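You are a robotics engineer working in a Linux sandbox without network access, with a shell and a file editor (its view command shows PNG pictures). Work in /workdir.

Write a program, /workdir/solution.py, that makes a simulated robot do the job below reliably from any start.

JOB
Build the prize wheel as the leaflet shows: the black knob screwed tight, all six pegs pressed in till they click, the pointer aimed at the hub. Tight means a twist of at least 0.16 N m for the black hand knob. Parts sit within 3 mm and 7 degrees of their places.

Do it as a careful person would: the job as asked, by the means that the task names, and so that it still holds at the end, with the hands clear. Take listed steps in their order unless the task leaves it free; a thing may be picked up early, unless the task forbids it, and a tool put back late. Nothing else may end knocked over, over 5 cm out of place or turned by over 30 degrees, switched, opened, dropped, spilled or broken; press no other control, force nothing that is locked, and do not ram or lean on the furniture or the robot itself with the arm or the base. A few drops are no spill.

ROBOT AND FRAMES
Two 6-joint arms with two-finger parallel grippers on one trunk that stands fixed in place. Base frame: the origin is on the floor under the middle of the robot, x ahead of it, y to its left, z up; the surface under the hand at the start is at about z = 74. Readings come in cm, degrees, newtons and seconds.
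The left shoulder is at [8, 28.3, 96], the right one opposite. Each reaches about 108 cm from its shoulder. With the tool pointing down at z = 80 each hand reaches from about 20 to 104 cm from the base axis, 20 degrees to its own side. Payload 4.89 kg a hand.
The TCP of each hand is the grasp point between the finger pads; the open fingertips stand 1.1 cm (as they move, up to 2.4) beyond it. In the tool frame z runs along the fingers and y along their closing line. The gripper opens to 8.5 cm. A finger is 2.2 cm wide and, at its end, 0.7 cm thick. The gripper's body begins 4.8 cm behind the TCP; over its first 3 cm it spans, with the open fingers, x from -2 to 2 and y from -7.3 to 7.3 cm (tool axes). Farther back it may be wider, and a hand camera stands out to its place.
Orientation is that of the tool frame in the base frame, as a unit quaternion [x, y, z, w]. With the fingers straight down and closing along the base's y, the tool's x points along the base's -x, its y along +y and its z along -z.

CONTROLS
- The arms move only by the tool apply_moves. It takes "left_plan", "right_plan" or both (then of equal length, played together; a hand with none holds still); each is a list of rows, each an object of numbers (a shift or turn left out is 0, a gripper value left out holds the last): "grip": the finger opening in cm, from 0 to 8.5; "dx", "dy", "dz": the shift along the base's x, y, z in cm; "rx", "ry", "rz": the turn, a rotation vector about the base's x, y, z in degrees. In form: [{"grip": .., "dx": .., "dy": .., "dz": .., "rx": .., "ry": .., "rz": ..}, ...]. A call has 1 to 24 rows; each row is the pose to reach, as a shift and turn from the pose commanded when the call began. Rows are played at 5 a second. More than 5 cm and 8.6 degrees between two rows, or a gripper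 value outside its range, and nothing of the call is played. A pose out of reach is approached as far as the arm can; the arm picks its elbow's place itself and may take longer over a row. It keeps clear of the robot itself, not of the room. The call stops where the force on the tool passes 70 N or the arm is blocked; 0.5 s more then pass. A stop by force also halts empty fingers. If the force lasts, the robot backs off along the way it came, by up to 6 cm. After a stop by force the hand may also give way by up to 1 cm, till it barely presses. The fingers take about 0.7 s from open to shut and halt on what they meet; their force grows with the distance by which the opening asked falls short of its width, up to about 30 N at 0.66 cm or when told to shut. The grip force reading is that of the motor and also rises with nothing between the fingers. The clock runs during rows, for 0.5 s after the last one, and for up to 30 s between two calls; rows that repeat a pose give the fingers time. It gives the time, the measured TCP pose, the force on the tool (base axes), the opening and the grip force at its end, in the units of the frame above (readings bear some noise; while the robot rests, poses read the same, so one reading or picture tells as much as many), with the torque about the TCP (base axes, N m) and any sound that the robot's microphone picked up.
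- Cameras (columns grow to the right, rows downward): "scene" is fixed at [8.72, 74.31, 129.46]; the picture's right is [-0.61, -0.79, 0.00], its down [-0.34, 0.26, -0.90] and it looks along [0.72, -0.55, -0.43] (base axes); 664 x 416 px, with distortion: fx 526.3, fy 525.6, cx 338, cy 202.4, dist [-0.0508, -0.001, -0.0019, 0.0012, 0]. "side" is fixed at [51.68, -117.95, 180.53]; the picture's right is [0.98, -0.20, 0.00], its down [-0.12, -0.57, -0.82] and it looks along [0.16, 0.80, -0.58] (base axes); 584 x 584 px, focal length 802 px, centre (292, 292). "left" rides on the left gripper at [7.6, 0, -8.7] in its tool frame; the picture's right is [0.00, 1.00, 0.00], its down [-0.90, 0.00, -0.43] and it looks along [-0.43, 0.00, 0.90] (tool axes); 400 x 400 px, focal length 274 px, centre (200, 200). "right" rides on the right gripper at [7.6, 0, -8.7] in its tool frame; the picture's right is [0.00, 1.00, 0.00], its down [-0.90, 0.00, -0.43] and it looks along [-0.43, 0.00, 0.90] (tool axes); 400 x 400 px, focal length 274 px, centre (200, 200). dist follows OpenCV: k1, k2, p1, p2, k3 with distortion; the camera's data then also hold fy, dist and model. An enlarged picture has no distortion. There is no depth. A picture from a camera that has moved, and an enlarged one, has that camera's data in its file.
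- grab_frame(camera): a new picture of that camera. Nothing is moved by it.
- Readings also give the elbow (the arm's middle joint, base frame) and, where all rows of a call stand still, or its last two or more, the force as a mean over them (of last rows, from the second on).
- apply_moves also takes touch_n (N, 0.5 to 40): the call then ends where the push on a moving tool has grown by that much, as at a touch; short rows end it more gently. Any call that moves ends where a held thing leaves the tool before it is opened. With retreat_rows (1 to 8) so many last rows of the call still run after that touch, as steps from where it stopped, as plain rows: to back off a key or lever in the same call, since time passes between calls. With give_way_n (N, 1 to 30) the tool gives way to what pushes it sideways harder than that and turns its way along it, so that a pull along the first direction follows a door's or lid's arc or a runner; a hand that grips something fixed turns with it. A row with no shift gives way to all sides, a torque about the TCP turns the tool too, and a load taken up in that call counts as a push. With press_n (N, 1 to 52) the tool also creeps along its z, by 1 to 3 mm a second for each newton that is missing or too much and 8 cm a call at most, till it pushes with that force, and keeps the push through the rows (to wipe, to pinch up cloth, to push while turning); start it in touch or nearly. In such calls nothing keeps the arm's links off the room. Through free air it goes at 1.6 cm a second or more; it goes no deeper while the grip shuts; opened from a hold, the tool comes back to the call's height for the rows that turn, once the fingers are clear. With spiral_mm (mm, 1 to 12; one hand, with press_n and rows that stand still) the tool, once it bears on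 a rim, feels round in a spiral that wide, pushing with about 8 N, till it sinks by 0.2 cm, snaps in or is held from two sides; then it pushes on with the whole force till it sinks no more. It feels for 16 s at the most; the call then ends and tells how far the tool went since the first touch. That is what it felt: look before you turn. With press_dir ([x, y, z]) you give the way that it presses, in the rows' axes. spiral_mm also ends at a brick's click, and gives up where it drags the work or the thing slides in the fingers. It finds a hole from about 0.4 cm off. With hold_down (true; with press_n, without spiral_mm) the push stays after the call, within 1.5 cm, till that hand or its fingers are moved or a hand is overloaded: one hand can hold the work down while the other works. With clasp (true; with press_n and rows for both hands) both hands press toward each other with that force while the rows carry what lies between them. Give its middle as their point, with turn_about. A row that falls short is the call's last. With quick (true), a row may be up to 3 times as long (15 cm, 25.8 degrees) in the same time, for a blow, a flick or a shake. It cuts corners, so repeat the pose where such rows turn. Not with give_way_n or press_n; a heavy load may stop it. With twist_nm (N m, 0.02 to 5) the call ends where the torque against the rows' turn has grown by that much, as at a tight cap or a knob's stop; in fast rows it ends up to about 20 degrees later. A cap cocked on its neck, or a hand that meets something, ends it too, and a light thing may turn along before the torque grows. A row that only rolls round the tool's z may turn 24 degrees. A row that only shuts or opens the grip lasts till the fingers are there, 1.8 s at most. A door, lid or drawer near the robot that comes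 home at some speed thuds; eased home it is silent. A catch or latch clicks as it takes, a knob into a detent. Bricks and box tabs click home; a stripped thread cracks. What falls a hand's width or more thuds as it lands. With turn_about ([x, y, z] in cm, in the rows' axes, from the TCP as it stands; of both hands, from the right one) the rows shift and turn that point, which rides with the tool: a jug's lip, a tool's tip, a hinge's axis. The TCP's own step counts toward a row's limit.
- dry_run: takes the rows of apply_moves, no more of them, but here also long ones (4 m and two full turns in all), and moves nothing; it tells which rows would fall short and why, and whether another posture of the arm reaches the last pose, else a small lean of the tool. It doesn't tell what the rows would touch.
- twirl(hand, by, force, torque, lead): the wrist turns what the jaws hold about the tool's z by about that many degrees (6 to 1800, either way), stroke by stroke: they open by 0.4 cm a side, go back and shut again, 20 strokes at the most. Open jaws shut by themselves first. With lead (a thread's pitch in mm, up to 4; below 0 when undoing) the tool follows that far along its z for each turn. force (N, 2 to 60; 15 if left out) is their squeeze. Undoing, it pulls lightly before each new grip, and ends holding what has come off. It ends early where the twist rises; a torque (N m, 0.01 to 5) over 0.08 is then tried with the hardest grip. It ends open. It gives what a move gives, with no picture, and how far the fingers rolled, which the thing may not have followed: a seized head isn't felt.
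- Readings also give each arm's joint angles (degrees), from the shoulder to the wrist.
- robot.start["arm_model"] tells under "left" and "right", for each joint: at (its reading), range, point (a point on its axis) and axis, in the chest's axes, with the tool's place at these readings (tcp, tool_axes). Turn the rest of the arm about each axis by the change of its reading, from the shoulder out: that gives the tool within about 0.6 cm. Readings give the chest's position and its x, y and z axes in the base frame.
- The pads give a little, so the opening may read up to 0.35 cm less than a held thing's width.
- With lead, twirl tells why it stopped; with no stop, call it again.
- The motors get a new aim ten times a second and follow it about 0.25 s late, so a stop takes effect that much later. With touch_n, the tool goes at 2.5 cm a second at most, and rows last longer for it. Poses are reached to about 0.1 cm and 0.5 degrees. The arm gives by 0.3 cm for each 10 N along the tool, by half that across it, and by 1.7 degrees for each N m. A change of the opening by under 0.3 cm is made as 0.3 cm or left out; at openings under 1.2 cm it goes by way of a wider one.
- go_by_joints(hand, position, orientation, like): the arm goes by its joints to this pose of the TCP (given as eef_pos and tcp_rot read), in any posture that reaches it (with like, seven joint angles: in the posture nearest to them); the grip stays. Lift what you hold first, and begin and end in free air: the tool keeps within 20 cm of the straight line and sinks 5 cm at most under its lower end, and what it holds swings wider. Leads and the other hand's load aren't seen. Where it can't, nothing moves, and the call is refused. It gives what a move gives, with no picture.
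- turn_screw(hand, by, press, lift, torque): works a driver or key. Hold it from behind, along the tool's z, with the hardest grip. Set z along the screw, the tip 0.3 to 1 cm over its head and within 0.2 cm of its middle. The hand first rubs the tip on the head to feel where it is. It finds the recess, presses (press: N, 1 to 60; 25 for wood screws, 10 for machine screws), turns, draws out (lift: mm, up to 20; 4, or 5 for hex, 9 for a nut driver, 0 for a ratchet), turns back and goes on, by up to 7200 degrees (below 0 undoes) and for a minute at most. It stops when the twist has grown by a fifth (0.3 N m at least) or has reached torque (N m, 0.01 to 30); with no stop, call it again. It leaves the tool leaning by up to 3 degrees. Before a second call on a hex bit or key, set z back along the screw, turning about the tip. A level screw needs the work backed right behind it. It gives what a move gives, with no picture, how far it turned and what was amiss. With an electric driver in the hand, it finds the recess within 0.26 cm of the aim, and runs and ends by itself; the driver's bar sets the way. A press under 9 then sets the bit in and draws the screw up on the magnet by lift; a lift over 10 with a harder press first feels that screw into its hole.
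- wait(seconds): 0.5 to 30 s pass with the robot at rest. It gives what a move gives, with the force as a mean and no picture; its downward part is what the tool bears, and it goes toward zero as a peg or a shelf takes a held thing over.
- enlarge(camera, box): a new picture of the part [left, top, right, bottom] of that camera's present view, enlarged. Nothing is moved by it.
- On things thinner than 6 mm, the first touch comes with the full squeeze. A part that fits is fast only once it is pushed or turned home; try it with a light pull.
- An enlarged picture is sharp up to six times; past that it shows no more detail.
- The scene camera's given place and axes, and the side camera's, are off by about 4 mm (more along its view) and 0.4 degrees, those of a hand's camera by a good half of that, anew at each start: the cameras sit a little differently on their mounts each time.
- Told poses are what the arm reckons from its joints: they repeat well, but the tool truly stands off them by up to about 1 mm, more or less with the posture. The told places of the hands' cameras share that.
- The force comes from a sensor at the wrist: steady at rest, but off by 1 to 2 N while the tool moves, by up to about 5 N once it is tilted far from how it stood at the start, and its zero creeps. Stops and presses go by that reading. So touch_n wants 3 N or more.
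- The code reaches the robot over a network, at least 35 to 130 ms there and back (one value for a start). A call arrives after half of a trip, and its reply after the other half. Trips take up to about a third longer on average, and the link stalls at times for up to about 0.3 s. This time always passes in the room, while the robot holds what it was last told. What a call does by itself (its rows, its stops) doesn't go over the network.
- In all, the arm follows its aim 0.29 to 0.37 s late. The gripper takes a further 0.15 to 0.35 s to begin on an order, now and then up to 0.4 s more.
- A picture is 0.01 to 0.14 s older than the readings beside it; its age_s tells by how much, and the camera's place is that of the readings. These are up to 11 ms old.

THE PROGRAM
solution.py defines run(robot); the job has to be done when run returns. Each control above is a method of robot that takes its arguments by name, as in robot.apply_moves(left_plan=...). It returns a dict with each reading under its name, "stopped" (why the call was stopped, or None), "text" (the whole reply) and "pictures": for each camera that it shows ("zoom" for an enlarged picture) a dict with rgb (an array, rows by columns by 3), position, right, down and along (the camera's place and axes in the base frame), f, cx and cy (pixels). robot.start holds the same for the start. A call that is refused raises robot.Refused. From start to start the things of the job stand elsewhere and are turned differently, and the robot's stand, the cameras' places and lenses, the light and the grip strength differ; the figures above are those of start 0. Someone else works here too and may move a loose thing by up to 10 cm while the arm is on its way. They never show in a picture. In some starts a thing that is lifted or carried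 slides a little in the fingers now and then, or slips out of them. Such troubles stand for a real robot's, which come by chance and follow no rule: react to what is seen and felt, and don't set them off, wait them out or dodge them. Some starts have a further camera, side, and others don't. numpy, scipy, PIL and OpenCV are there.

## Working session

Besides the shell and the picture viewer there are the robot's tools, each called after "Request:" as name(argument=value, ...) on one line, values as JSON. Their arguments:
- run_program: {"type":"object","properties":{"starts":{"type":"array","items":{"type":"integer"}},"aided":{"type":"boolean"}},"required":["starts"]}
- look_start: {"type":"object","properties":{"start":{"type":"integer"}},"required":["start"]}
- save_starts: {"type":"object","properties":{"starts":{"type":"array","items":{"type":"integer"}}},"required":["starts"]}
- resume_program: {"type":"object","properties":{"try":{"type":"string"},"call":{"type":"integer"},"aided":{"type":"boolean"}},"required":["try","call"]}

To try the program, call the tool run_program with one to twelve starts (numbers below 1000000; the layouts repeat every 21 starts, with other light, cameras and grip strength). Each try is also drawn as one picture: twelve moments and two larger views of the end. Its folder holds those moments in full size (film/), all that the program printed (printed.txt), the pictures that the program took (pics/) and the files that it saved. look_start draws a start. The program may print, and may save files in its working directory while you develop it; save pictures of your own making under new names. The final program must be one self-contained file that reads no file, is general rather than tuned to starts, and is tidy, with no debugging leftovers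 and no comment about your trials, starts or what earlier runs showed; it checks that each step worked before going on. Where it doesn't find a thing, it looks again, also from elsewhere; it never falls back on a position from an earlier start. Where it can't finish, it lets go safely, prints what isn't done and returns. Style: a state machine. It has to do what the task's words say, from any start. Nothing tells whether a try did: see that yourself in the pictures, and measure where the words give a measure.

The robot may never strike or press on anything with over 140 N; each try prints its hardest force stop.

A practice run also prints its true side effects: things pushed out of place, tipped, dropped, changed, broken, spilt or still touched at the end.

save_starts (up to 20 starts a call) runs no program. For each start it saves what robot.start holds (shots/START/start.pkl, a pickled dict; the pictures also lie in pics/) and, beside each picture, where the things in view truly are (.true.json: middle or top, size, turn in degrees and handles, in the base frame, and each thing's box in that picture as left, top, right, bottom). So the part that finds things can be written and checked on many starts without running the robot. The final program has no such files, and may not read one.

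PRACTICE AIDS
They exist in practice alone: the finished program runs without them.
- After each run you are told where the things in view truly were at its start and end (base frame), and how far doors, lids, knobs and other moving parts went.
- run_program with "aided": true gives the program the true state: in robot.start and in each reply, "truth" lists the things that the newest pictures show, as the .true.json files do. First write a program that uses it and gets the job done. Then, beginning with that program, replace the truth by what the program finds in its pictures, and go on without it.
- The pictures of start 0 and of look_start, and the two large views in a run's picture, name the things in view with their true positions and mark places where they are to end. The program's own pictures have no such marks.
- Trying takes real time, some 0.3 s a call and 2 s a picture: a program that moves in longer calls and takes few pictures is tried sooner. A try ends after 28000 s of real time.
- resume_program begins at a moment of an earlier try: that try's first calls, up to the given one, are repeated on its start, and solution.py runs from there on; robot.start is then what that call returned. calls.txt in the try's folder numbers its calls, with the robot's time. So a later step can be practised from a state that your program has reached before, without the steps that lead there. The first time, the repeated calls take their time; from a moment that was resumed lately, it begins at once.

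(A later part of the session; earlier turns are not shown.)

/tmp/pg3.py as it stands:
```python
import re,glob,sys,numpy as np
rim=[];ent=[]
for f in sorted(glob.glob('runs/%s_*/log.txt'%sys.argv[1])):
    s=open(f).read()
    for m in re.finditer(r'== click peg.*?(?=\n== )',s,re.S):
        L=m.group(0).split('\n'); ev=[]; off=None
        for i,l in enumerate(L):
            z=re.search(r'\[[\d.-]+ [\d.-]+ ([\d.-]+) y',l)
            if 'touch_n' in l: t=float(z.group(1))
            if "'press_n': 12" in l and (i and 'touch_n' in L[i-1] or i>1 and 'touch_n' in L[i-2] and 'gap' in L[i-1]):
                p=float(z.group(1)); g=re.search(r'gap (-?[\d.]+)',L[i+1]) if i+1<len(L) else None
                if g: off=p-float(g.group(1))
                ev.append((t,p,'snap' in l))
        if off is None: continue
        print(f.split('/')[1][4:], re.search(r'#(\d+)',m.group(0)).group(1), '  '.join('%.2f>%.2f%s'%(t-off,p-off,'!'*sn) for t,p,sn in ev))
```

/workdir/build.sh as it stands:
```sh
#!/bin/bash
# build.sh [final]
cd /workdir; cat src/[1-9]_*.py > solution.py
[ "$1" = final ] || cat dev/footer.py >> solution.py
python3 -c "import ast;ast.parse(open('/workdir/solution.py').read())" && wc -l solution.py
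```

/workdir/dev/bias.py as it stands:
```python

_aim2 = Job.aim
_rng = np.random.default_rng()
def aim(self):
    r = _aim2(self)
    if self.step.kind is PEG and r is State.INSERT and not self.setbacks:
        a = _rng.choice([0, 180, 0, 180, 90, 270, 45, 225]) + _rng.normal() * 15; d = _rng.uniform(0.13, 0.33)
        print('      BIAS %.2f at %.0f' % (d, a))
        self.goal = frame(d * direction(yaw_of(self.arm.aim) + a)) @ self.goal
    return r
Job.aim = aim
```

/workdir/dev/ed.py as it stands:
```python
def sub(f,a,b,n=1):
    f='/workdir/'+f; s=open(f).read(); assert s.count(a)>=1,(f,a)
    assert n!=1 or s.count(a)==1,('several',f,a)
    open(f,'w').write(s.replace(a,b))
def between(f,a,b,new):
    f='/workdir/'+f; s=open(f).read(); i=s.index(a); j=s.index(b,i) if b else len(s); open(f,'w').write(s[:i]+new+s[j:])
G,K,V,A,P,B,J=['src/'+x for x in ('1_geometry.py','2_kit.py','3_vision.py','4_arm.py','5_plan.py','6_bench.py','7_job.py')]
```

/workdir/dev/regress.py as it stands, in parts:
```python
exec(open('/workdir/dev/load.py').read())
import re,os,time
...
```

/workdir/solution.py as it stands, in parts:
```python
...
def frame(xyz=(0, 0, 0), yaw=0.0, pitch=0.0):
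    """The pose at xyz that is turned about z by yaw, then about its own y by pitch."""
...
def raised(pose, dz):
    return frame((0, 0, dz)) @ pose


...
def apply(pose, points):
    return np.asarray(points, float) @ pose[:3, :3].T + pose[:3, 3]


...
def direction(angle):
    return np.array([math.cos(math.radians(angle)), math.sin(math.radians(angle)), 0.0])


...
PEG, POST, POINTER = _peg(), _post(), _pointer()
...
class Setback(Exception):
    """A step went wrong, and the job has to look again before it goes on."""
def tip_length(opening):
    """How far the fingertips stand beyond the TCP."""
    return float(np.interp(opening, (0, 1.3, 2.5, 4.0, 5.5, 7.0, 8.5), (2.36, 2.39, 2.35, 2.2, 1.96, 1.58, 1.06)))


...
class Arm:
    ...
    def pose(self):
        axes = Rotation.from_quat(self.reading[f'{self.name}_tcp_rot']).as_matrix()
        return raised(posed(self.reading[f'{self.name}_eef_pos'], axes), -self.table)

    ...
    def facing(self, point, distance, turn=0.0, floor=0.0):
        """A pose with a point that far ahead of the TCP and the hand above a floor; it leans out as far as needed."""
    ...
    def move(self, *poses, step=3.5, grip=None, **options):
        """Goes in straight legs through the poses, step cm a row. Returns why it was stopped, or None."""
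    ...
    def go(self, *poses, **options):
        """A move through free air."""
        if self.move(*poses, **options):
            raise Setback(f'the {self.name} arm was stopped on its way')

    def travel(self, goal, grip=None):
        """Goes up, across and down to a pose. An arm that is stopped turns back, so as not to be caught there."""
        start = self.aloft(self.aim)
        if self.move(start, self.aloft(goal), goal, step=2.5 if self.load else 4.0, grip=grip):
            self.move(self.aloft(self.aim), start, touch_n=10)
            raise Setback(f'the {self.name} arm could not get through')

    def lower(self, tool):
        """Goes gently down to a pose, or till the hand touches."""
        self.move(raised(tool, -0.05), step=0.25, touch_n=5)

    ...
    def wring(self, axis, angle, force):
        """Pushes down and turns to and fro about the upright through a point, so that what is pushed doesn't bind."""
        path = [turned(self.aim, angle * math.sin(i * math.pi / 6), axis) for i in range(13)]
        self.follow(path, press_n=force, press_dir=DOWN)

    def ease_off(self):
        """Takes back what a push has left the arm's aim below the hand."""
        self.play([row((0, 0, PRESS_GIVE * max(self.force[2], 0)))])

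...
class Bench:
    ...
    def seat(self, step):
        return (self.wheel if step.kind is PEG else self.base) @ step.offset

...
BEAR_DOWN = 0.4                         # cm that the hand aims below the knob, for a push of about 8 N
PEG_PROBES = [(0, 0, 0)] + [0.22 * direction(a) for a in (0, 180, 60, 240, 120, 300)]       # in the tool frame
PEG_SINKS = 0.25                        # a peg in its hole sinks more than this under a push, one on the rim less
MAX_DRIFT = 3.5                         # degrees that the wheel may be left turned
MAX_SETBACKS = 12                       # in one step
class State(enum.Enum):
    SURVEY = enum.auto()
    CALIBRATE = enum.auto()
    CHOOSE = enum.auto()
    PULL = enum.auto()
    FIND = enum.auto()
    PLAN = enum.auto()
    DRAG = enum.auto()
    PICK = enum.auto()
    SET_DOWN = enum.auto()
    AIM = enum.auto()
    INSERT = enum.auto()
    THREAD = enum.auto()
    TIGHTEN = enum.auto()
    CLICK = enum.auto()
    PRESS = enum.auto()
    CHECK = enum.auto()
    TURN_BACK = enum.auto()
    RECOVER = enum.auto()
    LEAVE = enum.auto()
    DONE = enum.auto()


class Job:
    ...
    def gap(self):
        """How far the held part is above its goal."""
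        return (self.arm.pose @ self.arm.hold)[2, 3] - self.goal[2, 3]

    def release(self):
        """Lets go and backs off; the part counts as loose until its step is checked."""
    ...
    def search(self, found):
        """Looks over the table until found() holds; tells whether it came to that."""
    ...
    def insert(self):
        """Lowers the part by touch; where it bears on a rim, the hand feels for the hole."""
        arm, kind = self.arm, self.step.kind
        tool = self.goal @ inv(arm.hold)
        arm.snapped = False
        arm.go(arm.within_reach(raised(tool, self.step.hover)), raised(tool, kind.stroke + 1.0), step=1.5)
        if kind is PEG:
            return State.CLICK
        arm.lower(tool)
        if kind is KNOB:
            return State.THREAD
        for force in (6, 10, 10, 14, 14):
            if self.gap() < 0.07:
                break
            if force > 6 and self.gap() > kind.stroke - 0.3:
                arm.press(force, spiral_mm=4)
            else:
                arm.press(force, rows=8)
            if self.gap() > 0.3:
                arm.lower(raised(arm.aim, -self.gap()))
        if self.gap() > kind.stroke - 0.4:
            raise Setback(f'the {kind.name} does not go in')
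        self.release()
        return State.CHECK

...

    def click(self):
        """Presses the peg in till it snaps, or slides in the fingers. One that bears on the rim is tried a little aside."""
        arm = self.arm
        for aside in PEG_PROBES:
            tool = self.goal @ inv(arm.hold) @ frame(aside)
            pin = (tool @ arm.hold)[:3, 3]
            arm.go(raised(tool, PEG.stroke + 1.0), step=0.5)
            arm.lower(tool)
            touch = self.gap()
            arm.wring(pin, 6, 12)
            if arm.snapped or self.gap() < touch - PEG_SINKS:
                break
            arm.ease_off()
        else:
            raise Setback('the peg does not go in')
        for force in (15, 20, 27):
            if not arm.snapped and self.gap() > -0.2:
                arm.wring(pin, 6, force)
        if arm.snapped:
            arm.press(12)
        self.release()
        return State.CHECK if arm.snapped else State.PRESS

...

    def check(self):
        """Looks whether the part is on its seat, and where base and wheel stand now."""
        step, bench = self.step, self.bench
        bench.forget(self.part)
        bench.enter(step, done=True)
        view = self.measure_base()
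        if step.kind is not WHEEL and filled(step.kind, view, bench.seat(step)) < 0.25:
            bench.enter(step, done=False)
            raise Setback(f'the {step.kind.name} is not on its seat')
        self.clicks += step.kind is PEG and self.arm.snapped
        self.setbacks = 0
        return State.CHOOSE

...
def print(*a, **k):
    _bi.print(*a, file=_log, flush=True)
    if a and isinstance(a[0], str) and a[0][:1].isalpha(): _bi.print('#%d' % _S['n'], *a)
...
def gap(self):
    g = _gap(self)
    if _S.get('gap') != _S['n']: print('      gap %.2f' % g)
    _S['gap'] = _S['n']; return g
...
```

Request:
run_program(starts=[141,142,143,145,148,149,150,151,152,153])

```text
start 141: the program ran to its end; ended at 1043 s after 485 calls; force stops 0; side effects: none; picture: runs/070_start141/film.png
truly, at the start (base frame, cm): walnut wheel base middle [81.4, 5.9, 77.6], turned -94.0 degrees; white bearing disc middle [65.0, 37.0, 74.4], turned -177.0 degrees; rainbow wheel middle [81.2, 31.9, 75.4], turned 98.0 degrees; thick brass washer middle [88.5, -21.5, 76.3], turned -90.0 degrees; square pointer post middle [88.5, -11.3, 77.3], turned -90.0 degrees; red pointer middle [88.7, -16.4, 76.6], turned 4.0 degrees; white wheel peg middle [71.2, -13.4, 76.2], turned -90.0 degrees; white wheel peg middle [75.8, -13.4, 76.2], turned -90.0 degrees; white wheel peg middle [71.2, -18.0, 76.2], turned -90.0 degrees; white wheel peg middle [75.8, -18.0, 76.2], turned -90.0 degrees; white wheel peg middle [71.2, -22.6, 76.2], turned -90.0 degrees; white wheel peg middle [75.8, -22.6, 76.2], turned -90.0 degrees; black hand knob middle [65.7, 9.2, 75.3], turned -167.0 degrees
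truly, at the end (base frame, cm): walnut wheel base middle [81.4, 5.9, 77.6], turned -95.0 degrees; white bearing disc middle [81.6, 7.8, 76.4], turned 147.0 degrees; rainbow wheel middle [81.5, 7.8, 78.2], turned -95.0 degrees; thick brass washer middle [81.5, 7.8, 79.8], turned -134.0 degrees; square pointer post middle [80.6, -3.4, 77.2], turned -5.0 degrees; red pointer middle [80.6, -3.0, 79.1], turned -95.0 degrees; white wheel peg middle [87.6, 3.6, 78.5], turned -76.0 degrees; white wheel peg middle [82.1, 15.1, 78.4], turned -63.0 degrees; white wheel peg middle [88.2, 10.9, 78.4], turned -103.0 degrees; white wheel peg middle [74.8, 4.6, 78.4], turned -80.0 degrees; white wheel peg middle [75.4, 12.0, 78.4], turned -63.0 degrees; white wheel peg middle [80.9, 0.4, 78.4], turned -64.0 degrees; black hand knob middle [81.5, 7.8, 81.5], turned -146.0 degrees
#82 aim: the wheel slipped out of the fingers
#483 the prize wheel is built: the knob bore 0.25 N m, 6 pegs were heard to click

start 142: the program ran to its end; ended at 1057 s after 527 calls; force stops 0; side effects: none; picture: runs/070_start142/film.png
truly, at the start (base frame, cm): walnut wheel base middle [88.8, 17.6, 77.6], turned -94.0 degrees; white bearing disc middle [67.1, 29.2, 74.4], turned -144.0 degrees; rainbow wheel middle [88.9, 45.4, 75.4], turned 171.0 degrees; thick brass washer middle [87.9, -11.2, 76.3], turned 6.0 degrees; square pointer post middle [88.5, -1.3, 77.3], turned -90.0 degrees; red pointer middle [88.1, -6.5, 76.6], turned 0.0 degrees; white wheel peg middle [71.2, -3.4, 76.2], turned -90.0 degrees; white wheel peg middle [75.8, -3.4, 76.2], turned -90.0 degrees; white wheel peg middle [71.2, -8.0, 76.2], turned -90.0 degrees; white wheel peg middle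 [75.8, -8.0, 76.2], turned -90.0 degrees; white wheel peg middle [71.2, -12.6, 76.2], turned -90.0 degrees; white wheel peg middle [75.8, -12.6, 76.2], turned -90.0 degrees; black hand knob middle [73.8, 20.9, 75.3], turned 32.0 degrees; gold ball finial middle [68.5, 67.0, 75.1], turned -90.0 degrees
truly, at the end (base frame, cm): walnut wheel base middle [88.8, 17.7, 77.6], turned -96.0 degrees; white bearing disc middle [89.1, 19.6, 76.4], turned -148.0 degrees; rainbow wheel middle [89.1, 19.6, 78.2], turned -95.0 degrees; thick brass washer middle [89.1, 19.6, 79.8], turned 62.0 degrees; square pointer post middle [87.8, 8.5, 77.2], turned 174.0 degrees; red pointer middle [87.9, 8.9, 79.1], turned -96.0 degrees; white wheel peg middle [95.7, 22.7, 78.5], turned -82.0 degrees; white wheel peg middle [88.4, 12.2, 78.5], turned -48.0 degrees; white wheel peg middle [82.4, 16.5, 78.5], turned -67.0 degrees; white wheel peg middle [83.0, 23.8, 78.4], turned -65.0 degrees; white wheel peg middle [95.1, 15.4, 78.5], turned -50.0 degrees; white wheel peg middle [89.7, 27.0, 78.5], turned -49.0 degrees; black hand knob middle [89.0, 19.6, 81.5], turned 32.0 degrees; gold ball finial middle [68.5, 67.0, 75.1], turned -90.0 degrees; gold ball finial middle [68.5, 72.5, 75.1], turned -90.0 degrees
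#278 click: the peg does not go in
#333 click: the peg does not go in
#457 click: the peg does not go in
#525 the prize wheel is built: the knob bore 0.27 N m, 6 pegs were heard to click

start 143: the program ran to its end; ended at 1157 s after 535 calls; force stops 0; side effects: none; picture: runs/070_start143/film.png
truly, at the start (base frame, cm): walnut wheel base middle [90.2, 10.2, 77.6], turned -73.0 degrees; white bearing disc middle [71.2, 22.1, 74.4], turned -177.0 degrees; rainbow wheel middle [88.5, 38.4, 75.4], turned -23.0 degrees; thick brass washer middle [93.5, -21.5, 76.3], turned -90.0 degrees; square pointer post middle [93.5, -11.3, 77.3], turned -90.0 degrees; red pointer middle [93.1, -16.5, 76.6], turned 0.0 degrees; white wheel peg middle [76.2, -13.4, 76.2], turned -90.0 degrees; white wheel peg middle [80.8, -13.4, 76.2], turned -90.0 degrees; white wheel peg middle [76.2, -18.0, 76.2], turned -90.0 degrees; white wheel peg middle [80.8, -18.0, 76.2], turned -90.0 degrees; white wheel peg middle [76.2, -22.6, 76.2], turned -90.0 degrees; white wheel peg middle [80.8, -22.6, 76.2], turned -90.0 degrees; black hand knob middle [69.2, -6.0, 75.3], turned 26.0 degrees
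truly, at the end (base frame, cm): walnut wheel base middle [90.1, 10.1, 77.6], turned -73.0 degrees; white bearing disc middle [89.6, 11.9, 76.4], turned 170.0 degrees; rainbow wheel middle [89.6, 12.0, 78.2], turned -73.0 degrees; thick brass washer middle [89.6, 12.0, 79.8], turned -116.0 degrees; square pointer post middle [92.8, 1.3, 77.2], turned -163.0 degrees; red pointer middle [92.7, 1.6, 79.1], turned -73.0 degrees; white wheel peg middle [96.8, 10.3, 78.5], turned -70.0 degrees; white wheel peg middle [91.8, 4.9, 78.5], turned -78.0 degrees; white wheel peg middle [94.7, 17.4, 78.4], turned -48.0 degrees; white wheel peg middle [87.5, 19.0, 78.5], turned -71.0 degrees; white wheel peg middle [82.4, 13.6, 78.4], turned -71.0 degrees; white wheel peg middle [84.5, 6.6, 78.4], turned -61.0 degrees; black hand knob middle [89.6, 11.9, 81.5], turned 57.0 degrees; gold ball finial middle [73.5, 57.0, 75.1], turned -90.0 degrees; gold ball finial middle [73.5, 62.5, 75.1], turned -90.0 degrees; candy chalkboard middle [73.5, 71.3, 78.4], turned -90.0 degrees
#373 click: the peg does not go in
#432 click: the peg does not go in
#533 the prize wheel is built: the knob bore 0.25 N m, 6 pegs were heard to click

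start 145: the program ran to its end; ended at 1059 s after 504 calls; force stops 0; side effects: none; picture: runs/070_start145/film.png
truly, at the start (base frame, cm): walnut wheel base middle [83.6, 8.2, 77.6], turned -92.0 degrees; white bearing disc middle [66.3, 15.8, 74.4], turned -151.0 degrees; rainbow wheel middle [79.4, 40.1, 75.4], turned 140.0 degrees; thick brass washer middle [83.5, -21.5, 76.3], turned -90.0 degrees; square pointer post middle [83.5, -11.3, 77.3], turned -90.0 degrees; red pointer middle [83.9, -16.4, 76.6], turned 4.0 degrees; white wheel peg middle [66.2, -13.4, 76.2], turned -90.0 degrees; white wheel peg middle [70.8, -13.4, 76.2], turned -90.0 degrees; white wheel peg middle [66.2, -18.0, 76.2], turned -90.0 degrees; white wheel peg middle [70.8, -18.0, 76.2], turned -90.0 degrees; white wheel peg middle [66.2, -22.6, 76.2], turned -90.0 degrees; white wheel peg middle [70.8, -22.6, 76.2], turned -90.0 degrees; black hand knob middle [66.1, 5.1, 75.3], turned -16.0 degrees
truly, at the end (base frame, cm): walnut wheel base middle [83.6, 8.2, 77.6], turned -94.0 degrees; white bearing disc middle [83.7, 10.1, 76.4], turned -154.0 degrees; rainbow wheel middle [83.7, 10.1, 78.2], turned -93.0 degrees; thick brass washer middle [83.7, 10.1, 79.8], turned -3.0 degrees; square pointer post middle [83.0, -1.1, 77.2], turned -3.0 degrees; red pointer middle [83.0, -0.7, 79.1], turned -93.0 degrees; white wheel peg middle [77.5, 14.1, 78.4], turned -78.0 degrees; white wheel peg middle [89.9, 6.0, 78.4], turned -79.0 degrees; white wheel peg middle [84.1, 17.5, 78.4], turned -63.0 degrees; white wheel peg middle [90.3, 13.4, 78.4], turned -79.0 degrees; white wheel peg middle [77.1, 6.8, 78.4], turned -79.0 degrees; white wheel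 peg middle [83.3, 2.7, 78.4], turned -89.0 degrees; black hand knob middle [83.7, 10.1, 81.5], turned -27.0 degrees; gold ball finial middle [63.5, 57.0, 75.1], turned -90.0 degrees; gold ball finial middle [63.5, 62.5, 75.1], turned -90.0 degrees; candy chalkboard middle [63.5, 71.3, 78.4], turned -90.0 degrees
#306 click: the peg does not go in
#333 aim: the peg slipped out of the fingers
#502 the prize wheel is built: the knob bore 0.26 N m, 6 pegs were heard to click

start 148: the program ran to its end; ended at 1572 s after 720 calls; force stops 0; side effects: none; picture: runs/070_start148/film.png
truly, at the start (base frame, cm): walnut wheel base middle [82.0, 11.5, 77.6], turned -93.0 degrees; white bearing disc middle [68.7, 34.3, 74.4], turned 69.0 degrees; rainbow wheel middle [90.7, 37.7, 75.4], turned -95.0 degrees; thick brass washer middle [88.5, -16.5, 76.3], turned -90.0 degrees; square pointer post middle [88.5, -6.3, 77.3], turned -90.0 degrees; red pointer middle [88.9, -12.0, 76.6], turned 3.0 degrees; white wheel peg middle [71.2, -8.4, 76.2], turned -90.0 degrees; white wheel peg middle [75.8, -8.4, 76.2], turned -90.0 degrees; white wheel peg middle [71.2, -13.0, 76.2], turned -90.0 degrees; white wheel peg middle [75.8, -13.0, 76.2], turned -90.0 degrees; white wheel peg middle [71.2, -17.6, 76.2], turned -90.0 degrees; white wheel peg middle [75.8, -17.6, 76.2], turned -90.0 degrees; black hand knob middle [60.9, 3.1, 75.3], turned -146.0 degrees
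truly, at the end (base frame, cm): walnut wheel base middle [82.1, 11.4, 77.6], turned -94.0 degrees; white bearing disc middle [82.2, 13.3, 76.4], turned 48.0 degrees; rainbow wheel middle [82.2, 13.3, 78.2], turned -94.0 degrees; thick brass washer middle [82.2, 13.3, 79.8], turned -94.0 degrees; square pointer post middle [81.5, 2.1, 77.2], turned -4.0 degrees; red pointer middle [81.5, 2.4, 79.1], turned -94.0 degrees; white wheel peg middle [81.7, 5.9, 78.5], turned -62.0 degrees; white wheel peg middle [82.8, 20.7, 78.5], turned -77.0 degrees; white wheel peg middle [88.3, 9.1, 78.5], turned -78.0 degrees; white wheel peg middle [88.9, 16.5, 78.4], turned -81.0 degrees; white wheel peg middle [75.6, 10.1, 78.4], turned -58.0 degrees; white wheel peg middle [76.1, 17.5, 78.4], turned -93.0 degrees; black hand knob middle [82.2, 13.3, 81.5], turned -146.0 degrees; gold ball finial middle [68.5, 62.0, 75.1], turned -90.0 degrees
#359 click: the peg does not go in
#393 click: the peg does not go in
#497 click: the peg does not go in
#531 click: the peg does not go in
#565 click: the peg does not go in
#592 pick: the fingers did not get hold of the peg
#640 aim: the peg slipped out of the fingers
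#718 the prize wheel is built: the knob bore 0.25 N m, 6 pegs were heard to click

start 149: the program ran to its end; ended at 1147 s after 576 calls; force stops 0; side effects: none; picture: runs/070_start149/film.png
truly, at the start (base frame, cm): walnut wheel base middle [86.5, 15.8, 77.6], turned -176.0 degrees; white bearing disc middle [73.4, 36.7, 74.4], turned 16.0 degrees; rainbow wheel middle [88.1, 45.7, 75.4], turned 171.0 degrees; thick brass washer middle [88.5, -11.5, 76.3], turned -90.0 degrees; square pointer post middle [88.5, -1.3, 77.3], turned -90.0 degrees; red pointer middle [88.5, -5.6, 76.6], turned -4.0 degrees; white wheel peg middle [71.2, -3.4, 76.2], turned -90.0 degrees; white wheel peg middle [75.8, -3.4, 76.2], turned -90.0 degrees; white wheel peg middle [71.2, -8.0, 76.2], turned -90.0 degrees; white wheel peg middle [75.8, -8.0, 76.2], turned -90.0 degrees; white wheel peg middle [71.2, -12.6, 76.2], turned -90.0 degrees; white wheel peg middle [75.8, -12.6, 76.2], turned -90.0 degrees; black hand knob middle [68.3, 15.3, 75.3], turned -150.0 degrees
truly, at the end (base frame, cm): walnut wheel base middle [86.4, 15.7, 77.6], turned -176.0 degrees; white bearing disc middle [88.4, 15.9, 76.4], turned 5.0 degrees; rainbow wheel middle [88.4, 15.9, 78.2], turned -176.0 degrees; thick brass washer middle [88.4, 15.9, 79.8], turned -56.0 degrees; square pointer post middle [77.2, 15.1, 77.2], turned -86.0 degrees; red pointer middle [77.5, 15.1, 79.1], turned -176.0 degrees; white wheel peg middle [95.7, 16.5, 78.4], turned -71.0 degrees; white wheel peg middle [81.0, 15.3, 78.4], turned -116.0 degrees; white wheel peg middle [91.5, 22.6, 78.4], turned -57.0 degrees; white wheel peg middle [85.2, 9.2, 78.4], turned -85.0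 degrees; white wheel peg middle [84.2, 22.0, 78.4], turned -71.0 degrees; white wheel peg middle [92.5, 9.8, 78.4], turned -66.0 degrees; black hand knob middle [88.3, 15.9, 81.5], turned -107.0 degrees
#247 click: the peg does not go in
#281 click: the peg does not go in
#315 click: the peg does not go in
#489 click: the peg does not go in
#574 the prize wheel is built: the knob bore 0.25 N m, 6 pegs were heard to click

start 150: the program ran to its end; ended at 1019 s after 483 calls; force stops 0; side effects: none; picture: runs/070_start150/film.png
truly, at the start (base frame, cm): walnut wheel base middle [87.0, 4.1, 77.6], turned -92.0 degrees; white bearing disc middle [67.1, 12.7, 74.4], turned 119.0 degrees; rainbow wheel middle [77.4, 30.9, 75.4], turned 11.0 degrees; thick brass washer middle [88.5, -25.9, 76.3], turned -89.0 degrees; square pointer post middle [88.5, -16.3, 77.3], turned -90.0 degrees; red pointer middle [88.1, -21.5, 76.6], turned 0.0 degrees; white wheel peg middle [71.2, -18.4, 76.2], turned -90.0 degrees; white wheel peg middle [75.8, -18.4, 76.2], turned -90.0 degrees; white wheel peg middle [71.2, -23.0, 76.2], turned -90.0 degrees; white wheel peg middle [75.8, -23.0, 76.2], turned -90.0 degrees; white wheel peg middle [71.2, -27.6, 76.2], turned -90.0 degrees; white wheel peg middle [75.8, -27.6, 76.2], turned -90.0 degrees; black hand knob middle [68.9, 2.1, 75.3], turned 132.0 degrees
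truly, at the end (base frame, cm): walnut wheel base middle [86.9, 4.1, 77.6], turned -93.0 degrees; white bearing disc middle [87.1, 6.0, 76.4], turned 114.0 degrees; rainbow wheel middle [87.0, 6.0, 78.2], turned -94.0 degrees; thick brass washer middle [87.0, 6.0, 79.8], turned 11.0 degrees; square pointer post middle [86.5, -5.2, 77.2], turned -3.0 degrees; red pointer middle [86.5, -4.9, 79.1], turned -92.0 degrees; white wheel peg middle [93.7, 9.2, 78.5], turned -89.0 degrees; white wheel peg middle [87.6, 13.4, 78.4], turned -78.0 degrees; white wheel peg middle [93.1, 1.8, 78.4], turned -65.0 degrees; white wheel peg middle [80.9, 10.2, 78.4], turned -65.0 degrees; white wheel peg middle [80.4, 2.8, 78.4], turned -62.0 degrees; white wheel peg middle [86.5, -1.4, 78.4], turned -66.0 degrees; black hand knob middle [87.0, 6.0, 81.5], turned 95.0 degrees; gold ball finial middle [68.5, 52.0, 75.1], turned -90.0 degrees; gold ball finial middle [68.5, 57.5, 75.1], turned -90.0 degrees; candy chalkboard middle [68.5, 66.3, 78.4], turned -90.0 degrees
#127 pick: the knob is not where it was
#350 click: the peg does not go in
#481 the prize wheel is built: the knob bore 0.25 N m, 6 pegs were heard to click

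start 151: the program ran to its end; ended at 964 s after 468 calls; force stops 0; side effects: none; picture: runs/070_start151/film.png
truly, at the start (base frame, cm): walnut wheel base middle [82.7, 9.7, 77.6], turned -100.0 degrees; white bearing disc middle [60.6, 33.4, 74.4], turned 18.0 degrees; rainbow wheel middle [77.6, 39.0, 75.4], turned -11.0 degrees; thick brass washer middle [83.5, -21.5, 76.3], turned -90.0 degrees; square pointer post middle [83.5, -11.3, 77.3], turned -90.0 degrees; red pointer middle [83.1, -16.5, 76.6], turned 0.0 degrees; white wheel peg middle [66.2, -13.4, 76.2], turned -90.0 degrees; white wheel peg middle [70.8, -13.4, 76.2], turned -90.0 degrees; white wheel peg middle [66.2, -18.0, 76.2], turned -90.0 degrees; white wheel peg middle [70.8, -18.0, 76.2], turned -90.0 degrees; white wheel peg middle [66.2, -22.6, 76.2], turned -90.0 degrees; white wheel peg middle [70.8, -22.6, 76.2], turned -90.0 degrees; black hand knob middle [64.2, 1.5, 75.3], turned -34.0 degrees
truly, at the end (base frame, cm): walnut wheel base middle [82.7, 9.7, 77.6], turned -100.0 degrees; white bearing disc middle [83.0, 11.5, 76.4], turned 7.0 degrees; rainbow wheel middle [83.0, 11.5, 78.2], turned -98.0 degrees; thick brass washer middle [83.0, 11.5, 79.8], turned -113.0 degrees; square pointer post middle [81.0, 0.5, 77.2], turned -10.0 degrees; red pointer middle [81.1, 0.8, 79.1], turned -100.0 degrees; white wheel peg middle [77.2, 16.1, 78.4], turned -63.0 degrees; white wheel peg middle [89.9, 14.3, 78.4], turned -71.0 degrees; white wheel peg middle [82.0, 4.2, 78.4], turned -68.0 degrees; white wheel peg middle [88.9, 7.0, 78.5], turned -70.0 degrees; white wheel peg middle [84.0, 18.8, 78.4], turned -53.0 degrees; white wheel peg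 middle [76.2, 8.7, 78.4], turned -68.0 degrees; black hand knob middle [83.0, 11.5, 81.5], turned -29.0 degrees; gold ball finial middle [63.5, 57.0, 75.1], turned -90.0 degrees; gold ball finial middle [63.5, 62.5, 75.1], turned -90.0 degrees; candy chalkboard middle [63.5, 71.3, 78.4], turned -90.0 degrees
#343 click: the peg does not go in
#466 the prize wheel is built: the knob bore 0.25 N m, 6 pegs were heard to click

start 152: the program ran to its end; ended at 1063 s after 515 calls; force stops 0; side effects: none; picture: runs/070_start152/film.png
truly, at the start (base frame, cm): walnut wheel base middle [86.5, 4.4, 77.6], turned -98.0 degrees; white bearing disc middle [66.7, 32.5, 74.4], turned -134.0 degrees; rainbow wheel middle [87.5, 37.0, 75.4], turned -136.0 degrees; thick brass washer middle [88.5, -21.5, 76.3], turned -90.0 degrees; square pointer post middle [88.5, -11.3, 77.3], turned -90.0 degrees; red pointer middle [88.1, -16.5, 76.6], turned 0.0 degrees; white wheel peg middle [71.2, -13.4, 76.2], turned -90.0 degrees; white wheel peg middle [75.8, -13.4, 76.2], turned -90.0 degrees; white wheel peg middle [71.2, -18.0, 76.2], turned -90.0 degrees; white wheel peg middle [75.8, -18.0, 76.2], turned -90.0 degrees; white wheel peg middle [71.2, -22.6, 76.2], turned -90.0 degrees; white wheel peg middle [75.8, -22.6, 76.2], turned -90.0 degrees; black hand knob middle [68.3, 4.4, 75.3], turned 140.0 degrees
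truly, at the end (base frame, cm): walnut wheel base middle [86.5, 4.4, 77.6], turned -99.0 degrees; white bearing disc middle [86.8, 6.3, 76.4], turned -143.0 degrees; rainbow wheel middle [86.8, 6.3, 78.2], turned -98.0 degrees; thick brass washer middle [86.8, 6.3, 79.8], turned -128.0 degrees; square pointer post middle [85.0, -4.8, 77.2], turned -8.0 degrees; red pointer middle [85.0, -4.5, 79.1], turned -99.0 degrees; white wheel peg middle [92.6, 1.7, 78.5], turned -74.0 degrees; white wheel peg middle [87.8, 13.6, 78.4], turned 35.0 degrees; white wheel peg middle [79.9, 3.5, 78.4], turned -82.0 degrees; white wheel peg middle [93.6, 9.0, 78.4], turned -85.0 degrees; white wheel peg middle [81.0, 10.8, 78.4], turned -53.0 degrees; white wheel peg middle [85.7, -1.1, 78.4], turned -69.0 degrees; black hand knob middle [86.7, 6.3, 81.5], turned 152.0 degrees; gold ball finial middle [68.5, 57.0, 75.1], turned -90.0 degrees; gold ball finial middle [68.5, 62.5, 75.1], turned -90.0 degrees; candy chalkboard middle [68.5, 71.3, 78.4], turned -90.0 degrees
#296 click: the peg does not go in
#355 aim: the peg slipped out of the fingers
#513 the prize wheel is built: the knob bore 0.25 N m, 6 pegs were heard to click

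start 153: the program ran to its end; ended at 1242 s after 609 calls; force stops 0; side effects: none; picture: runs/070_start153/film.png
truly, at the start (base frame, cm): walnut wheel base middle [80.9, 7.5, 77.6], turned -70.0 degrees; white bearing disc middle [63.1, 7.8, 74.4], turned -5.0 degrees; rainbow wheel middle [75.9, 35.2, 75.4], turned -99.0 degrees; thick brass washer middle [83.7, -26.6, 76.3], turned 88.0 degrees; square pointer post middle [83.5, -16.3, 77.3], turned -90.0 degrees; red pointer middle [83.1, -21.5, 76.6], turned 0.0 degrees; white wheel peg middle [66.2, -18.4, 76.2], turned -90.0 degrees; white wheel peg middle [70.8, -18.4, 76.2], turned -90.0 degrees; white wheel peg middle [66.2, -23.0, 76.2], turned -90.0 degrees; white wheel peg middle [70.8, -23.0, 76.2], turned -90.0 degrees; white wheel peg middle [66.2, -27.6, 76.2], turned -90.0 degrees; white wheel peg middle [70.8, -27.6, 76.2], turned -90.0 degrees; black hand knob middle [64.6, -11.5, 75.3], turned 131.0 degrees; gold ball finial middle [63.5, 52.0, 75.1], turned -90.0 degrees
truly, at the end (base frame, cm): walnut wheel base middle [80.9, 7.4, 77.6], turned -70.0 degrees; white bearing disc middle [80.3, 9.2, 76.4], turned 0.0 degrees; rainbow wheel middle [80.3, 9.2, 78.2], turned -72.0 degrees; thick brass washer middle [80.3, 9.2, 79.8], turned 170.0 degrees; square pointer post middle [84.1, -1.3, 77.2], turned -160.0 degrees; red pointer middle [84.0, -1.0, 79.1], turned -70.0 degrees; white wheel peg middle [87.6, 7.7, 78.5], turned -74.0 degrees; white wheel peg middle [75.4, 3.6, 78.4], turned -90.0 degrees; white wheel peg middle [85.3, 14.7, 78.7], turned -57.0 degrees; white wheel peg middle [82.6, 2.1, 78.5], turned -85.0 degrees; white wheel peg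 middle [73.1, 10.7, 78.4], turned -13.0 degrees; white wheel peg middle [78.0, 16.2, 78.4], turned -56.0 degrees; black hand knob middle [80.3, 9.2, 81.5], turned -180.0 degrees; gold ball finial middle [63.5, 52.0, 75.1], turned -90.0 degrees; gold ball finial middle [63.5, 57.5, 75.1], turned -90.0 degrees; candy chalkboard middle [63.5, 66.3, 78.4], turned -90.0 degrees
#242 press: the peg has fallen out of its hole
#371 click: the peg does not go in
#423 press: the peg has fallen out of its hole
#482 press: the peg has fallen out of its hole
#530 pick: the fingers did not get hold of the peg
#607 the prize wheel is built: the knob bore 0.25 N m, 5 pegs were heard to click
```

```bash
cd /workdir; python3 /tmp/pg3.py 070
```

```text
start141 249 0.71>0.65  0.72>0.67  0.69>0.08
start141 280 0.58>0.54  0.36>-0.33!
start141 307 0.69>0.64  0.66>0.64  0.70>0.59  0.66>0.61  0.65>0.62  0.41>-0.30!
start141 352 0.70>0.65  0.47>-0.28!
start141 379 0.73>0.67  0.71>-0.24!
start141 405 0.74>0.68  0.72>0.66  0.72>0.67  0.71>0.66  0.73>-0.19!
start142 225 0.70>0.63  0.51>-0.26!
start142 251 0.65>0.57  0.63>0.58  0.62>0.55  0.62>0.57  0.62>0.57  0.61>0.55  0.62>0.57
start142 306 0.72>0.66  0.71>0.66  0.72>0.65  0.62>0.59  0.62>0.57  0.61>0.57  0.60>0.55
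start142 362 0.68>0.64  0.70>0.61  0.71>0.64  0.69>0.62  0.68>0.64  0.67>0.62  0.46>-0.27!
start142 430 0.72>0.64  0.70>0.62  0.75>0.64  0.69>0.65  0.73>0.65  0.71>0.66  0.68>0.62
start143 225 0.46>-0.05
start143 247 0.69>0.54  0.60>0.46  0.52>0.46  0.51>0.45  0.49>0.44  0.32>-0.44!
start143 289 0.75>0.58  0.66>0.46  0.52>-0.46!
start143 346 0.68>0.52  0.59>0.40  0.46>0.41  0.44>0.38  0.47>0.40  0.46>0.38  0.45>0.41
start143 380 0.44>-0.11
start143 405 0.69>0.61  0.66>0.42  0.49>0.41  0.45>0.38  0.43>0.38  0.42>0.37  0.44>0.37
start145 237 0.69>0.65  0.70>0.60  0.68>0.61  0.68>0.59  0.67>0.60  0.66>-0.24!
start145 279 0.72>0.66  0.72>0.66  0.70>0.63  0.71>0.64  0.71>0.65  0.70>0.63  0.69>0.59
start145 383 0.67>0.60  0.67>0.60  0.66>0.57  0.66>0.58  0.44>-0.32!
start145 443 0.69>0.63  0.51>-0.31!
start148 251 0.69>0.56  0.43>-0.30!
start148 277 0.62>0.47  0.56>0.46  0.37>-0.43!
start148 306 0.72>0.61  0.46>-0.26!
start148 332 0.69>0.60  0.67>0.61  0.65>0.53  0.57>0.52  0.54>0.49  0.52>0.47  0.55>0.51
start148 366 0.54>0.49  0.52>0.49  0.53>0.49  0.53>0.48  0.52>0.49  0.55>0.47  0.53>0.48
start148 400 0.51>0.47  0.53>0.47  0.29>-0.05
start148 430 0.70>0.60  0.66>0.57  0.62>0.47  0.36>0.07
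start148 470 0.75>0.62  0.65>0.52  0.57>0.49  0.55>0.46  0.51>0.42  0.47>0.38  0.43>0.32
start148 504 0.41>0.29  0.38>0.29  0.33>0.26  0.33>0.30  0.34>0.29  0.34>0.28  0.36>0.27
start148 538 0.36>0.27  0.33>0.27  0.31>0.25  0.32>0.26  0.33>0.29  0.32>0.25  0.32>0.25
start148 667 0.54>0.09
start149 220 0.70>0.60  0.67>0.60  0.65>0.56  0.62>0.57  0.61>0.55  0.61>0.51  0.58>0.52
start149 254 0.53>0.48  0.58>0.50  0.50>0.41  0.52>0.47  0.51>0.46  0.52>0.45  0.52>0.47
start149 288 0.51>0.46  0.53>0.49  0.48>0.41  0.52>0.46  0.51>0.47  0.48>0.43  0.53>0.48
start149 364 0.49>0.12
start149 387 0.69>0.65  0.68>0.64  0.70>0.64  0.49>-0.29!
start149 420 0.70>0.65  0.70>0.64  0.70>0.62  0.69>0.65  0.66>0.62  0.48>-0.28!
start149 462 0.70>0.66  0.69>0.64  0.75>0.65  0.70>0.65  0.72>0.67  0.70>0.64  0.73>0.66
start149 520 0.76>0.64  0.49>-0.03
start150 256 0.70>0.63  0.67>0.09
start150 283 0.70>0.67  0.70>0.64  0.69>0.53  0.57>0.49  0.35>-0.22
start150 323 0.65>0.62  0.68>0.53  0.59>0.53  0.61>0.56  0.59>0.44  0.50>0.46  0.52>0.42
start150 406 0.45>-0.10
start150 429 0.68>0.61  0.46>-0.28!
start151 260 0.72>0.64  0.72>0.63  0.58>-0.29!
start151 290 0.70>0.64  0.50>-0.27!
start151 316 0.71>0.66  0.71>0.65  0.70>0.65  0.69>0.66  0.72>0.63  0.67>0.62  0.70>0.65
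start151 373 0.74>0.67  0.43>-0.27!
start151 402 0.73>0.64  0.72>0.66  0.69>0.14
start152 237 0.70>0.61  0.66>0.57  0.52>0.06
start152 269 0.70>0.64  0.67>0.63  0.67>0.62  0.66>0.63  0.67>0.61  0.67>0.62  0.66>0.61
start152 326 0.70>0.66  0.68>0.64  0.46>-0.28!
start152 405 0.71>0.66  0.71>0.63  0.74>0.66  0.47>-0.20!
start152 443 0.71>0.66  0.72>0.67  0.72>0.67  0.69>0.66  0.72>0.67  0.53>-0.08
start153 234 0.71>0.44
start153 311 0.71>0.48  0.52>0.37  0.15>-0.59!
start153 344 0.71>0.56  0.60>0.40  0.44>0.29  0.39>0.29  0.35>0.28  0.32>0.27  0.34>0.28
start153 378 0.32>0.25  0.32>0.26  0.07>-0.35
start153 411 0.71>0.60  0.67>0.41
start153 474 0.71>0.31
```

```bash
cd /workdir; awk '/#378 /,/== check/' runs/070_start153/log.txt | cut -c1-200; awk '/#474 /,/== recover/' runs/070_start153/log.txt | cut -c1-200; for f in runs/0[3-7]*/log.txt; do awk -v f=$f '/== press/{p=1} p&&/^   #/{l=l " | " $0} /== (check|recover)/{if(p){n=gsub(/snap/,"snap",l); print f, (n?"SNAP":"nosnap"), $2}; p=0;l=""}' $f; done
```

```text
   #378 t820 l  [85.05 14.97 8.43 y-10.1 l-0.3] F[ 0.1  0.  -0.1] T[0.0, -0.01, 0.02] o1.24  
   #379 t822 l {'touch_n': 5} [85.01 14.99 6.88 y-10.1 l-0.3] F[ 0.7 -0.1  0.5] T[0.04, 0.05, 0.04] o1.24 STOP stopped in row 9 (left hand): touch 
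      gap 0.32
   #380 t826 l {'press_n': 12} [85.08 14.94 6.81 y-10.1 l-0.1] F[-0.3 -0.8 12.2] T[-0.07, 0.09, 0.03] o1.24  
      gap 0.25
   #381 t826 l  [84.99 15.00 6.87 y-10.1 l-0.2] F[1.  0.9 1. ] T[0.05, -0.03, 0.02] o1.24  
   #382 t828 l  [84.76 15.08 8.43 y-10.1 l-0.4] F[ 0.2  0.1 -1.2] T[0.01, 0.04, 0.0] o1.24  
   #383 t831 l {'touch_n': 5} [84.77 15.06 6.88 y-10.1 l-0.4] F[0.9 0.1 0.5] T[0.03, 0.09, 0.03] o1.24 STOP stopped in row 9 (left hand): touch 
      gap 0.32
   #384 t834 l {'press_n': 12} [84.88 15.01 6.82 y-10.3 l0.2] F[-0.5  0.2 11.8] T[0.05, 0.02, -0.01] o1.24  
      gap 0.26
   #385 t835 l  [84.84 15.05 6.86 y-10.2 l0.0] F[1.4 0.7 1.8] T[0.06, -0.03, 0.02] o1.24  
   #386 t836 l  [85.16 14.99 8.40 y-9.8 l-0.7] F[ 0.4  0.1 -0.9] T[0.01, 0.07, 0.01] o1.24  
   #387 t839 l {'touch_n': 5} [85.20 14.96 6.63 y-9.9 l-0.3] F[-0.2  0.2  3.2] T[0.09, 0.01, 0.02] o1.24  
      gap 0.07
   #388 t842 l {'press_n': 12} [85.22 14.92 6.21 y-9.9 l0.0] F[-0.4 -1.  10.6] T[-0.07, 0.07, 0.03] o1.24  
      gap -0.35
   #389 t844 l {'free': False} [85.22 14.91 6.14 y-9.9 l0.0] F[ 0.2  0.1 -0.3] T[-0.01, 0.03, 0.03] o1.84  
   #390 t846 l  [85.14 14.99 8.12 y-9.9 l-0.0] F[ 0.2 -0.2 -1.1] T[0.06, 0.05, 0.01] o1.84  
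== press peg  cpu 57
   #391 t847 l  [85.00 15.01 9.81 y-9.4 l-0.4] F[ 0.2 -0.2 -0.6] T[0.04, 0.04, 0.01] o0.00  
   #392 t850 l {'touch_n': 5} [85.03 15.00 8.46 y-9.4 l-0.4] F[0.1 0.3 0. ] T[-0.04, 0.03, 0.02] o0.00 STOP stopped in row 9 (left hand): touch 
== check peg  cpu 57
   #474 t1002 l  [77.98 16.73 8.52 y-12.5 l5.7] F[ 0.4 -0.1 -0.6] T[0.03, 0.07, 0.02] o1.28  
   #475 t1004 l {'touch_n': 5} [78.00 16.70 7.36 y-12.5 l5.7] F[0.5 0.1 0.7] T[-0.03, 0.05, 0.02] o1.28 STOP stopped in row 8 (left hand): touch 
      gap 0.71
   #476 t1007 l {'press_n': 12} [78.00 16.72 6.96 y-12.5 l5.8] F[-1.5  0.1 10.4] T[0.08, 0.07, 0.03] o1.28  
      gap 0.31
   #477 t1010 l {'press_n': 15} [78.08 16.69 6.65 y-12.4 l5.8] F[-0.5  0.4 13.5] T[-0.01, 0.03, -0.01] o1.24  
      gap -0.00
   #478 t1014 l {'press_n': 20} [78.07 16.74 6.03 y-12.9 l6.2] F[ 0.   0.2 19.2] T[-0.06, 0.12, -0.02] o1.24  
      gap -0.62
   #479 t1016 l {'free': False} [78.09 16.77 6.08 y-12.9 l6.3] F[0.  0.3 1.8] T[-0.04, 0.08, 0.02] o1.93  
   #480 t1017 l  [77.95 16.71 7.42 y-12.4 l5.7] F[ 0.2  0.1 -0.9] T[0.0, 0.04, 0.01] o1.93  
== press peg  cpu 69
   #481 t1019 l  [78.06 16.69 9.77 y-9.1 l-0.5] F[ 0.   0.1 -0.5] T[0.0, 0.0, 0.01] o0.00  
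   #482 t1022 l {'touch_n': 5} [78.12 16.69 7.66 y-9.1 l-0.5] F[ 0.3  0.1 -0.3] T[0.0, 0.06, 0.03] o0.00  
press: the peg has fallen out of its hole
== recover peg  cpu 69
runs/030_start24/log.txt nosnap recover
runs/030_start24/log.txt SNAP check
runs/030_start24/log.txt SNAP check
runs/030_start24/log.txt SNAP check
runs/030_start24/log.txt SNAP check
runs/030_start24/log.txt SNAP check
runs/030_start24/log.txt SNAP check
runs/030_start27/log.txt nosnap recover
runs/030_start27/log.txt nosnap recover
runs/030_start27/log.txt SNAP check
runs/030_start27/log.txt SNAP check
runs/030_start27/log.txt nosnap recover
runs/030_start27/log.txt nosnap recover
runs/030_start27/log.txt SNAP check
runs/030_start27/log.txt nosnap recover
runs/030_start27/log.txt SNAP check
runs/030_start27/log.txt SNAP check
runs/032_start31/log.txt nosnap recover
runs/036_start68/log.txt nosnap recover
runs/037_start72/log.txt nosnap recover
runs/039_start90/log.txt SNAP check
runs/069_start143/log.txt nosnap recover
runs/069_start148/log.txt nosnap recover
runs/069_start148/log.txt nosnap recover
runs/070_start148/log.txt SNAP check
runs/070_start150/log.txt SNAP check
runs/070_start153/log.txt nosnap recover
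runs/070_start153/log.txt nosnap check
runs/070_start153/log.txt nosnap recover
runs/070_start153/log.txt nosnap recover
```

```bash
cd /workdir; cat > /tmp/e5.py <<'E'
import sys; sys.path.insert(0,'/workdir/dev')
from ed import *
between(J, "    def click(self):", "    def check(self):", '''    def feel(self):
        """Seeks the peg's hole by light touches: in it the peg stops lower than it did on the rim just before."""
        arm, rim = self.arm, -math.inf if self.setbacks else PEG_ON_RIM
        for aside in PEG_PROBES:
            tool = self.goal @ inv(arm.hold) @ frame(aside)
            arm.go(raised(tool, PEG.stroke + 0.6), step=0.5)
            arm.lower(tool)
            if arm.snapped or self.gap() < rim - PEG_DROP:
                return State.CLICK
            rim = self.gap()
        raise Setback('the peg does not go in')

    def click(self):
        """Presses the peg in the fingers till it snaps in and on to its seat, or till it slides in them."""
        arm = self.arm
        for force in (12, 15, 20, 27):
            if not arm.snapped and self.gap() > -0.2:
                arm.wring((arm.pose @ arm.hold)[:3, 3], 6, force)
        if arm.snapped:
            arm.press(12)
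        self.release()
        return State.CHECK if arm.snapped else State.PRESS

    def press(self):
        """Presses a peg that stands in its hole with the shut fingertips, till it snaps or proves to be on its seat."""
        arm, top = self.arm, apply(self.goal, (0, 0, PEG.top))
        tool = arm.facing(top, tip_length(0))
        arm.travel(raised(tool, 1.5), grip=0)
        for force in (15, 25, 35):
            if not arm.move(raised(tool, -0.6), step=0.25, touch_n=5):
                raise Setback('the peg has fallen out of its hole')
            arm.wring(top, 15, force)
            if arm.snapped:
                arm.press(15)
            seated = force == 35 and arm.pose[2, 3] < tool[2, 3] - 0.15
            arm.ease_off()
            arm.go(raised(tool, 1.5), step=0.5)
            if arm.snapped or seated:
                return State.CHECK
        raise Setback('the peg has not clicked')

''')
sub(J, "        if kind is PEG:\n            return State.CLICK\n", "        if kind is PEG:\n            return State.FEEL\n")
sub(J, "    CLICK = enum.auto()\n", "    FEEL = enum.auto()\n    CLICK = enum.auto()\n")
between(J, "PEG_PROBES =", "MAX_DRIFT =", '''PEG_ON_RIM, PEG_DROP = 0.65, 0.13       # the least gap to its seat of a peg on the rim, and how much less it is in the hole
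PEG_PROBES = [radius * direction(angle) for radius, angles in                           # offsets in the tool frame
              ((0, (0,)), (0.18, (0,)), (0, (0,)), (0.18, (180, 60, 240, 120, 300)), (0.33, range(0, 360, 30)))
              for angle in angles]
''')
E
python3 /tmp/e5.py; ./build.sh; cat dev/bias.py >> solution.py; cat > /tmp/pg4.py <<'E'
import re,glob,sys
for f in sorted(glob.glob('runs/%s_*/log.txt'%sys.argv[1])):
    s=open(f).read()
    for m in re.finditer(r'(?:BIAS ([\d.]+ at -?\d+)\n)?(?:[^\n]*HOLD[^\n]*\n)?== insert peg.*?(?=\n== (?:check|recover|leave))',s,re.S):
        b=m.group(0); seq=[]
        for l in b.split('\n'):
            if l.startswith('== press'): seq.append('PRESS')
            g=re.search(r'gap (-?[\d.]+)',l)
            if g: seq.append(g.group(1).replace('0.','.'))
            p=re.search(r"'press_n': (\d+)",l)
            if p: seq.append('P'+p.group(1)+('!' if 'snap' in l else ''))
        n=re.search(r'#(\d+)',b).group(1)
        print(f.split('/')[1][9:],'#'+n,m.group(1) or '',':',' '.join(seq))
E
```

```text
1999 solution.py
```

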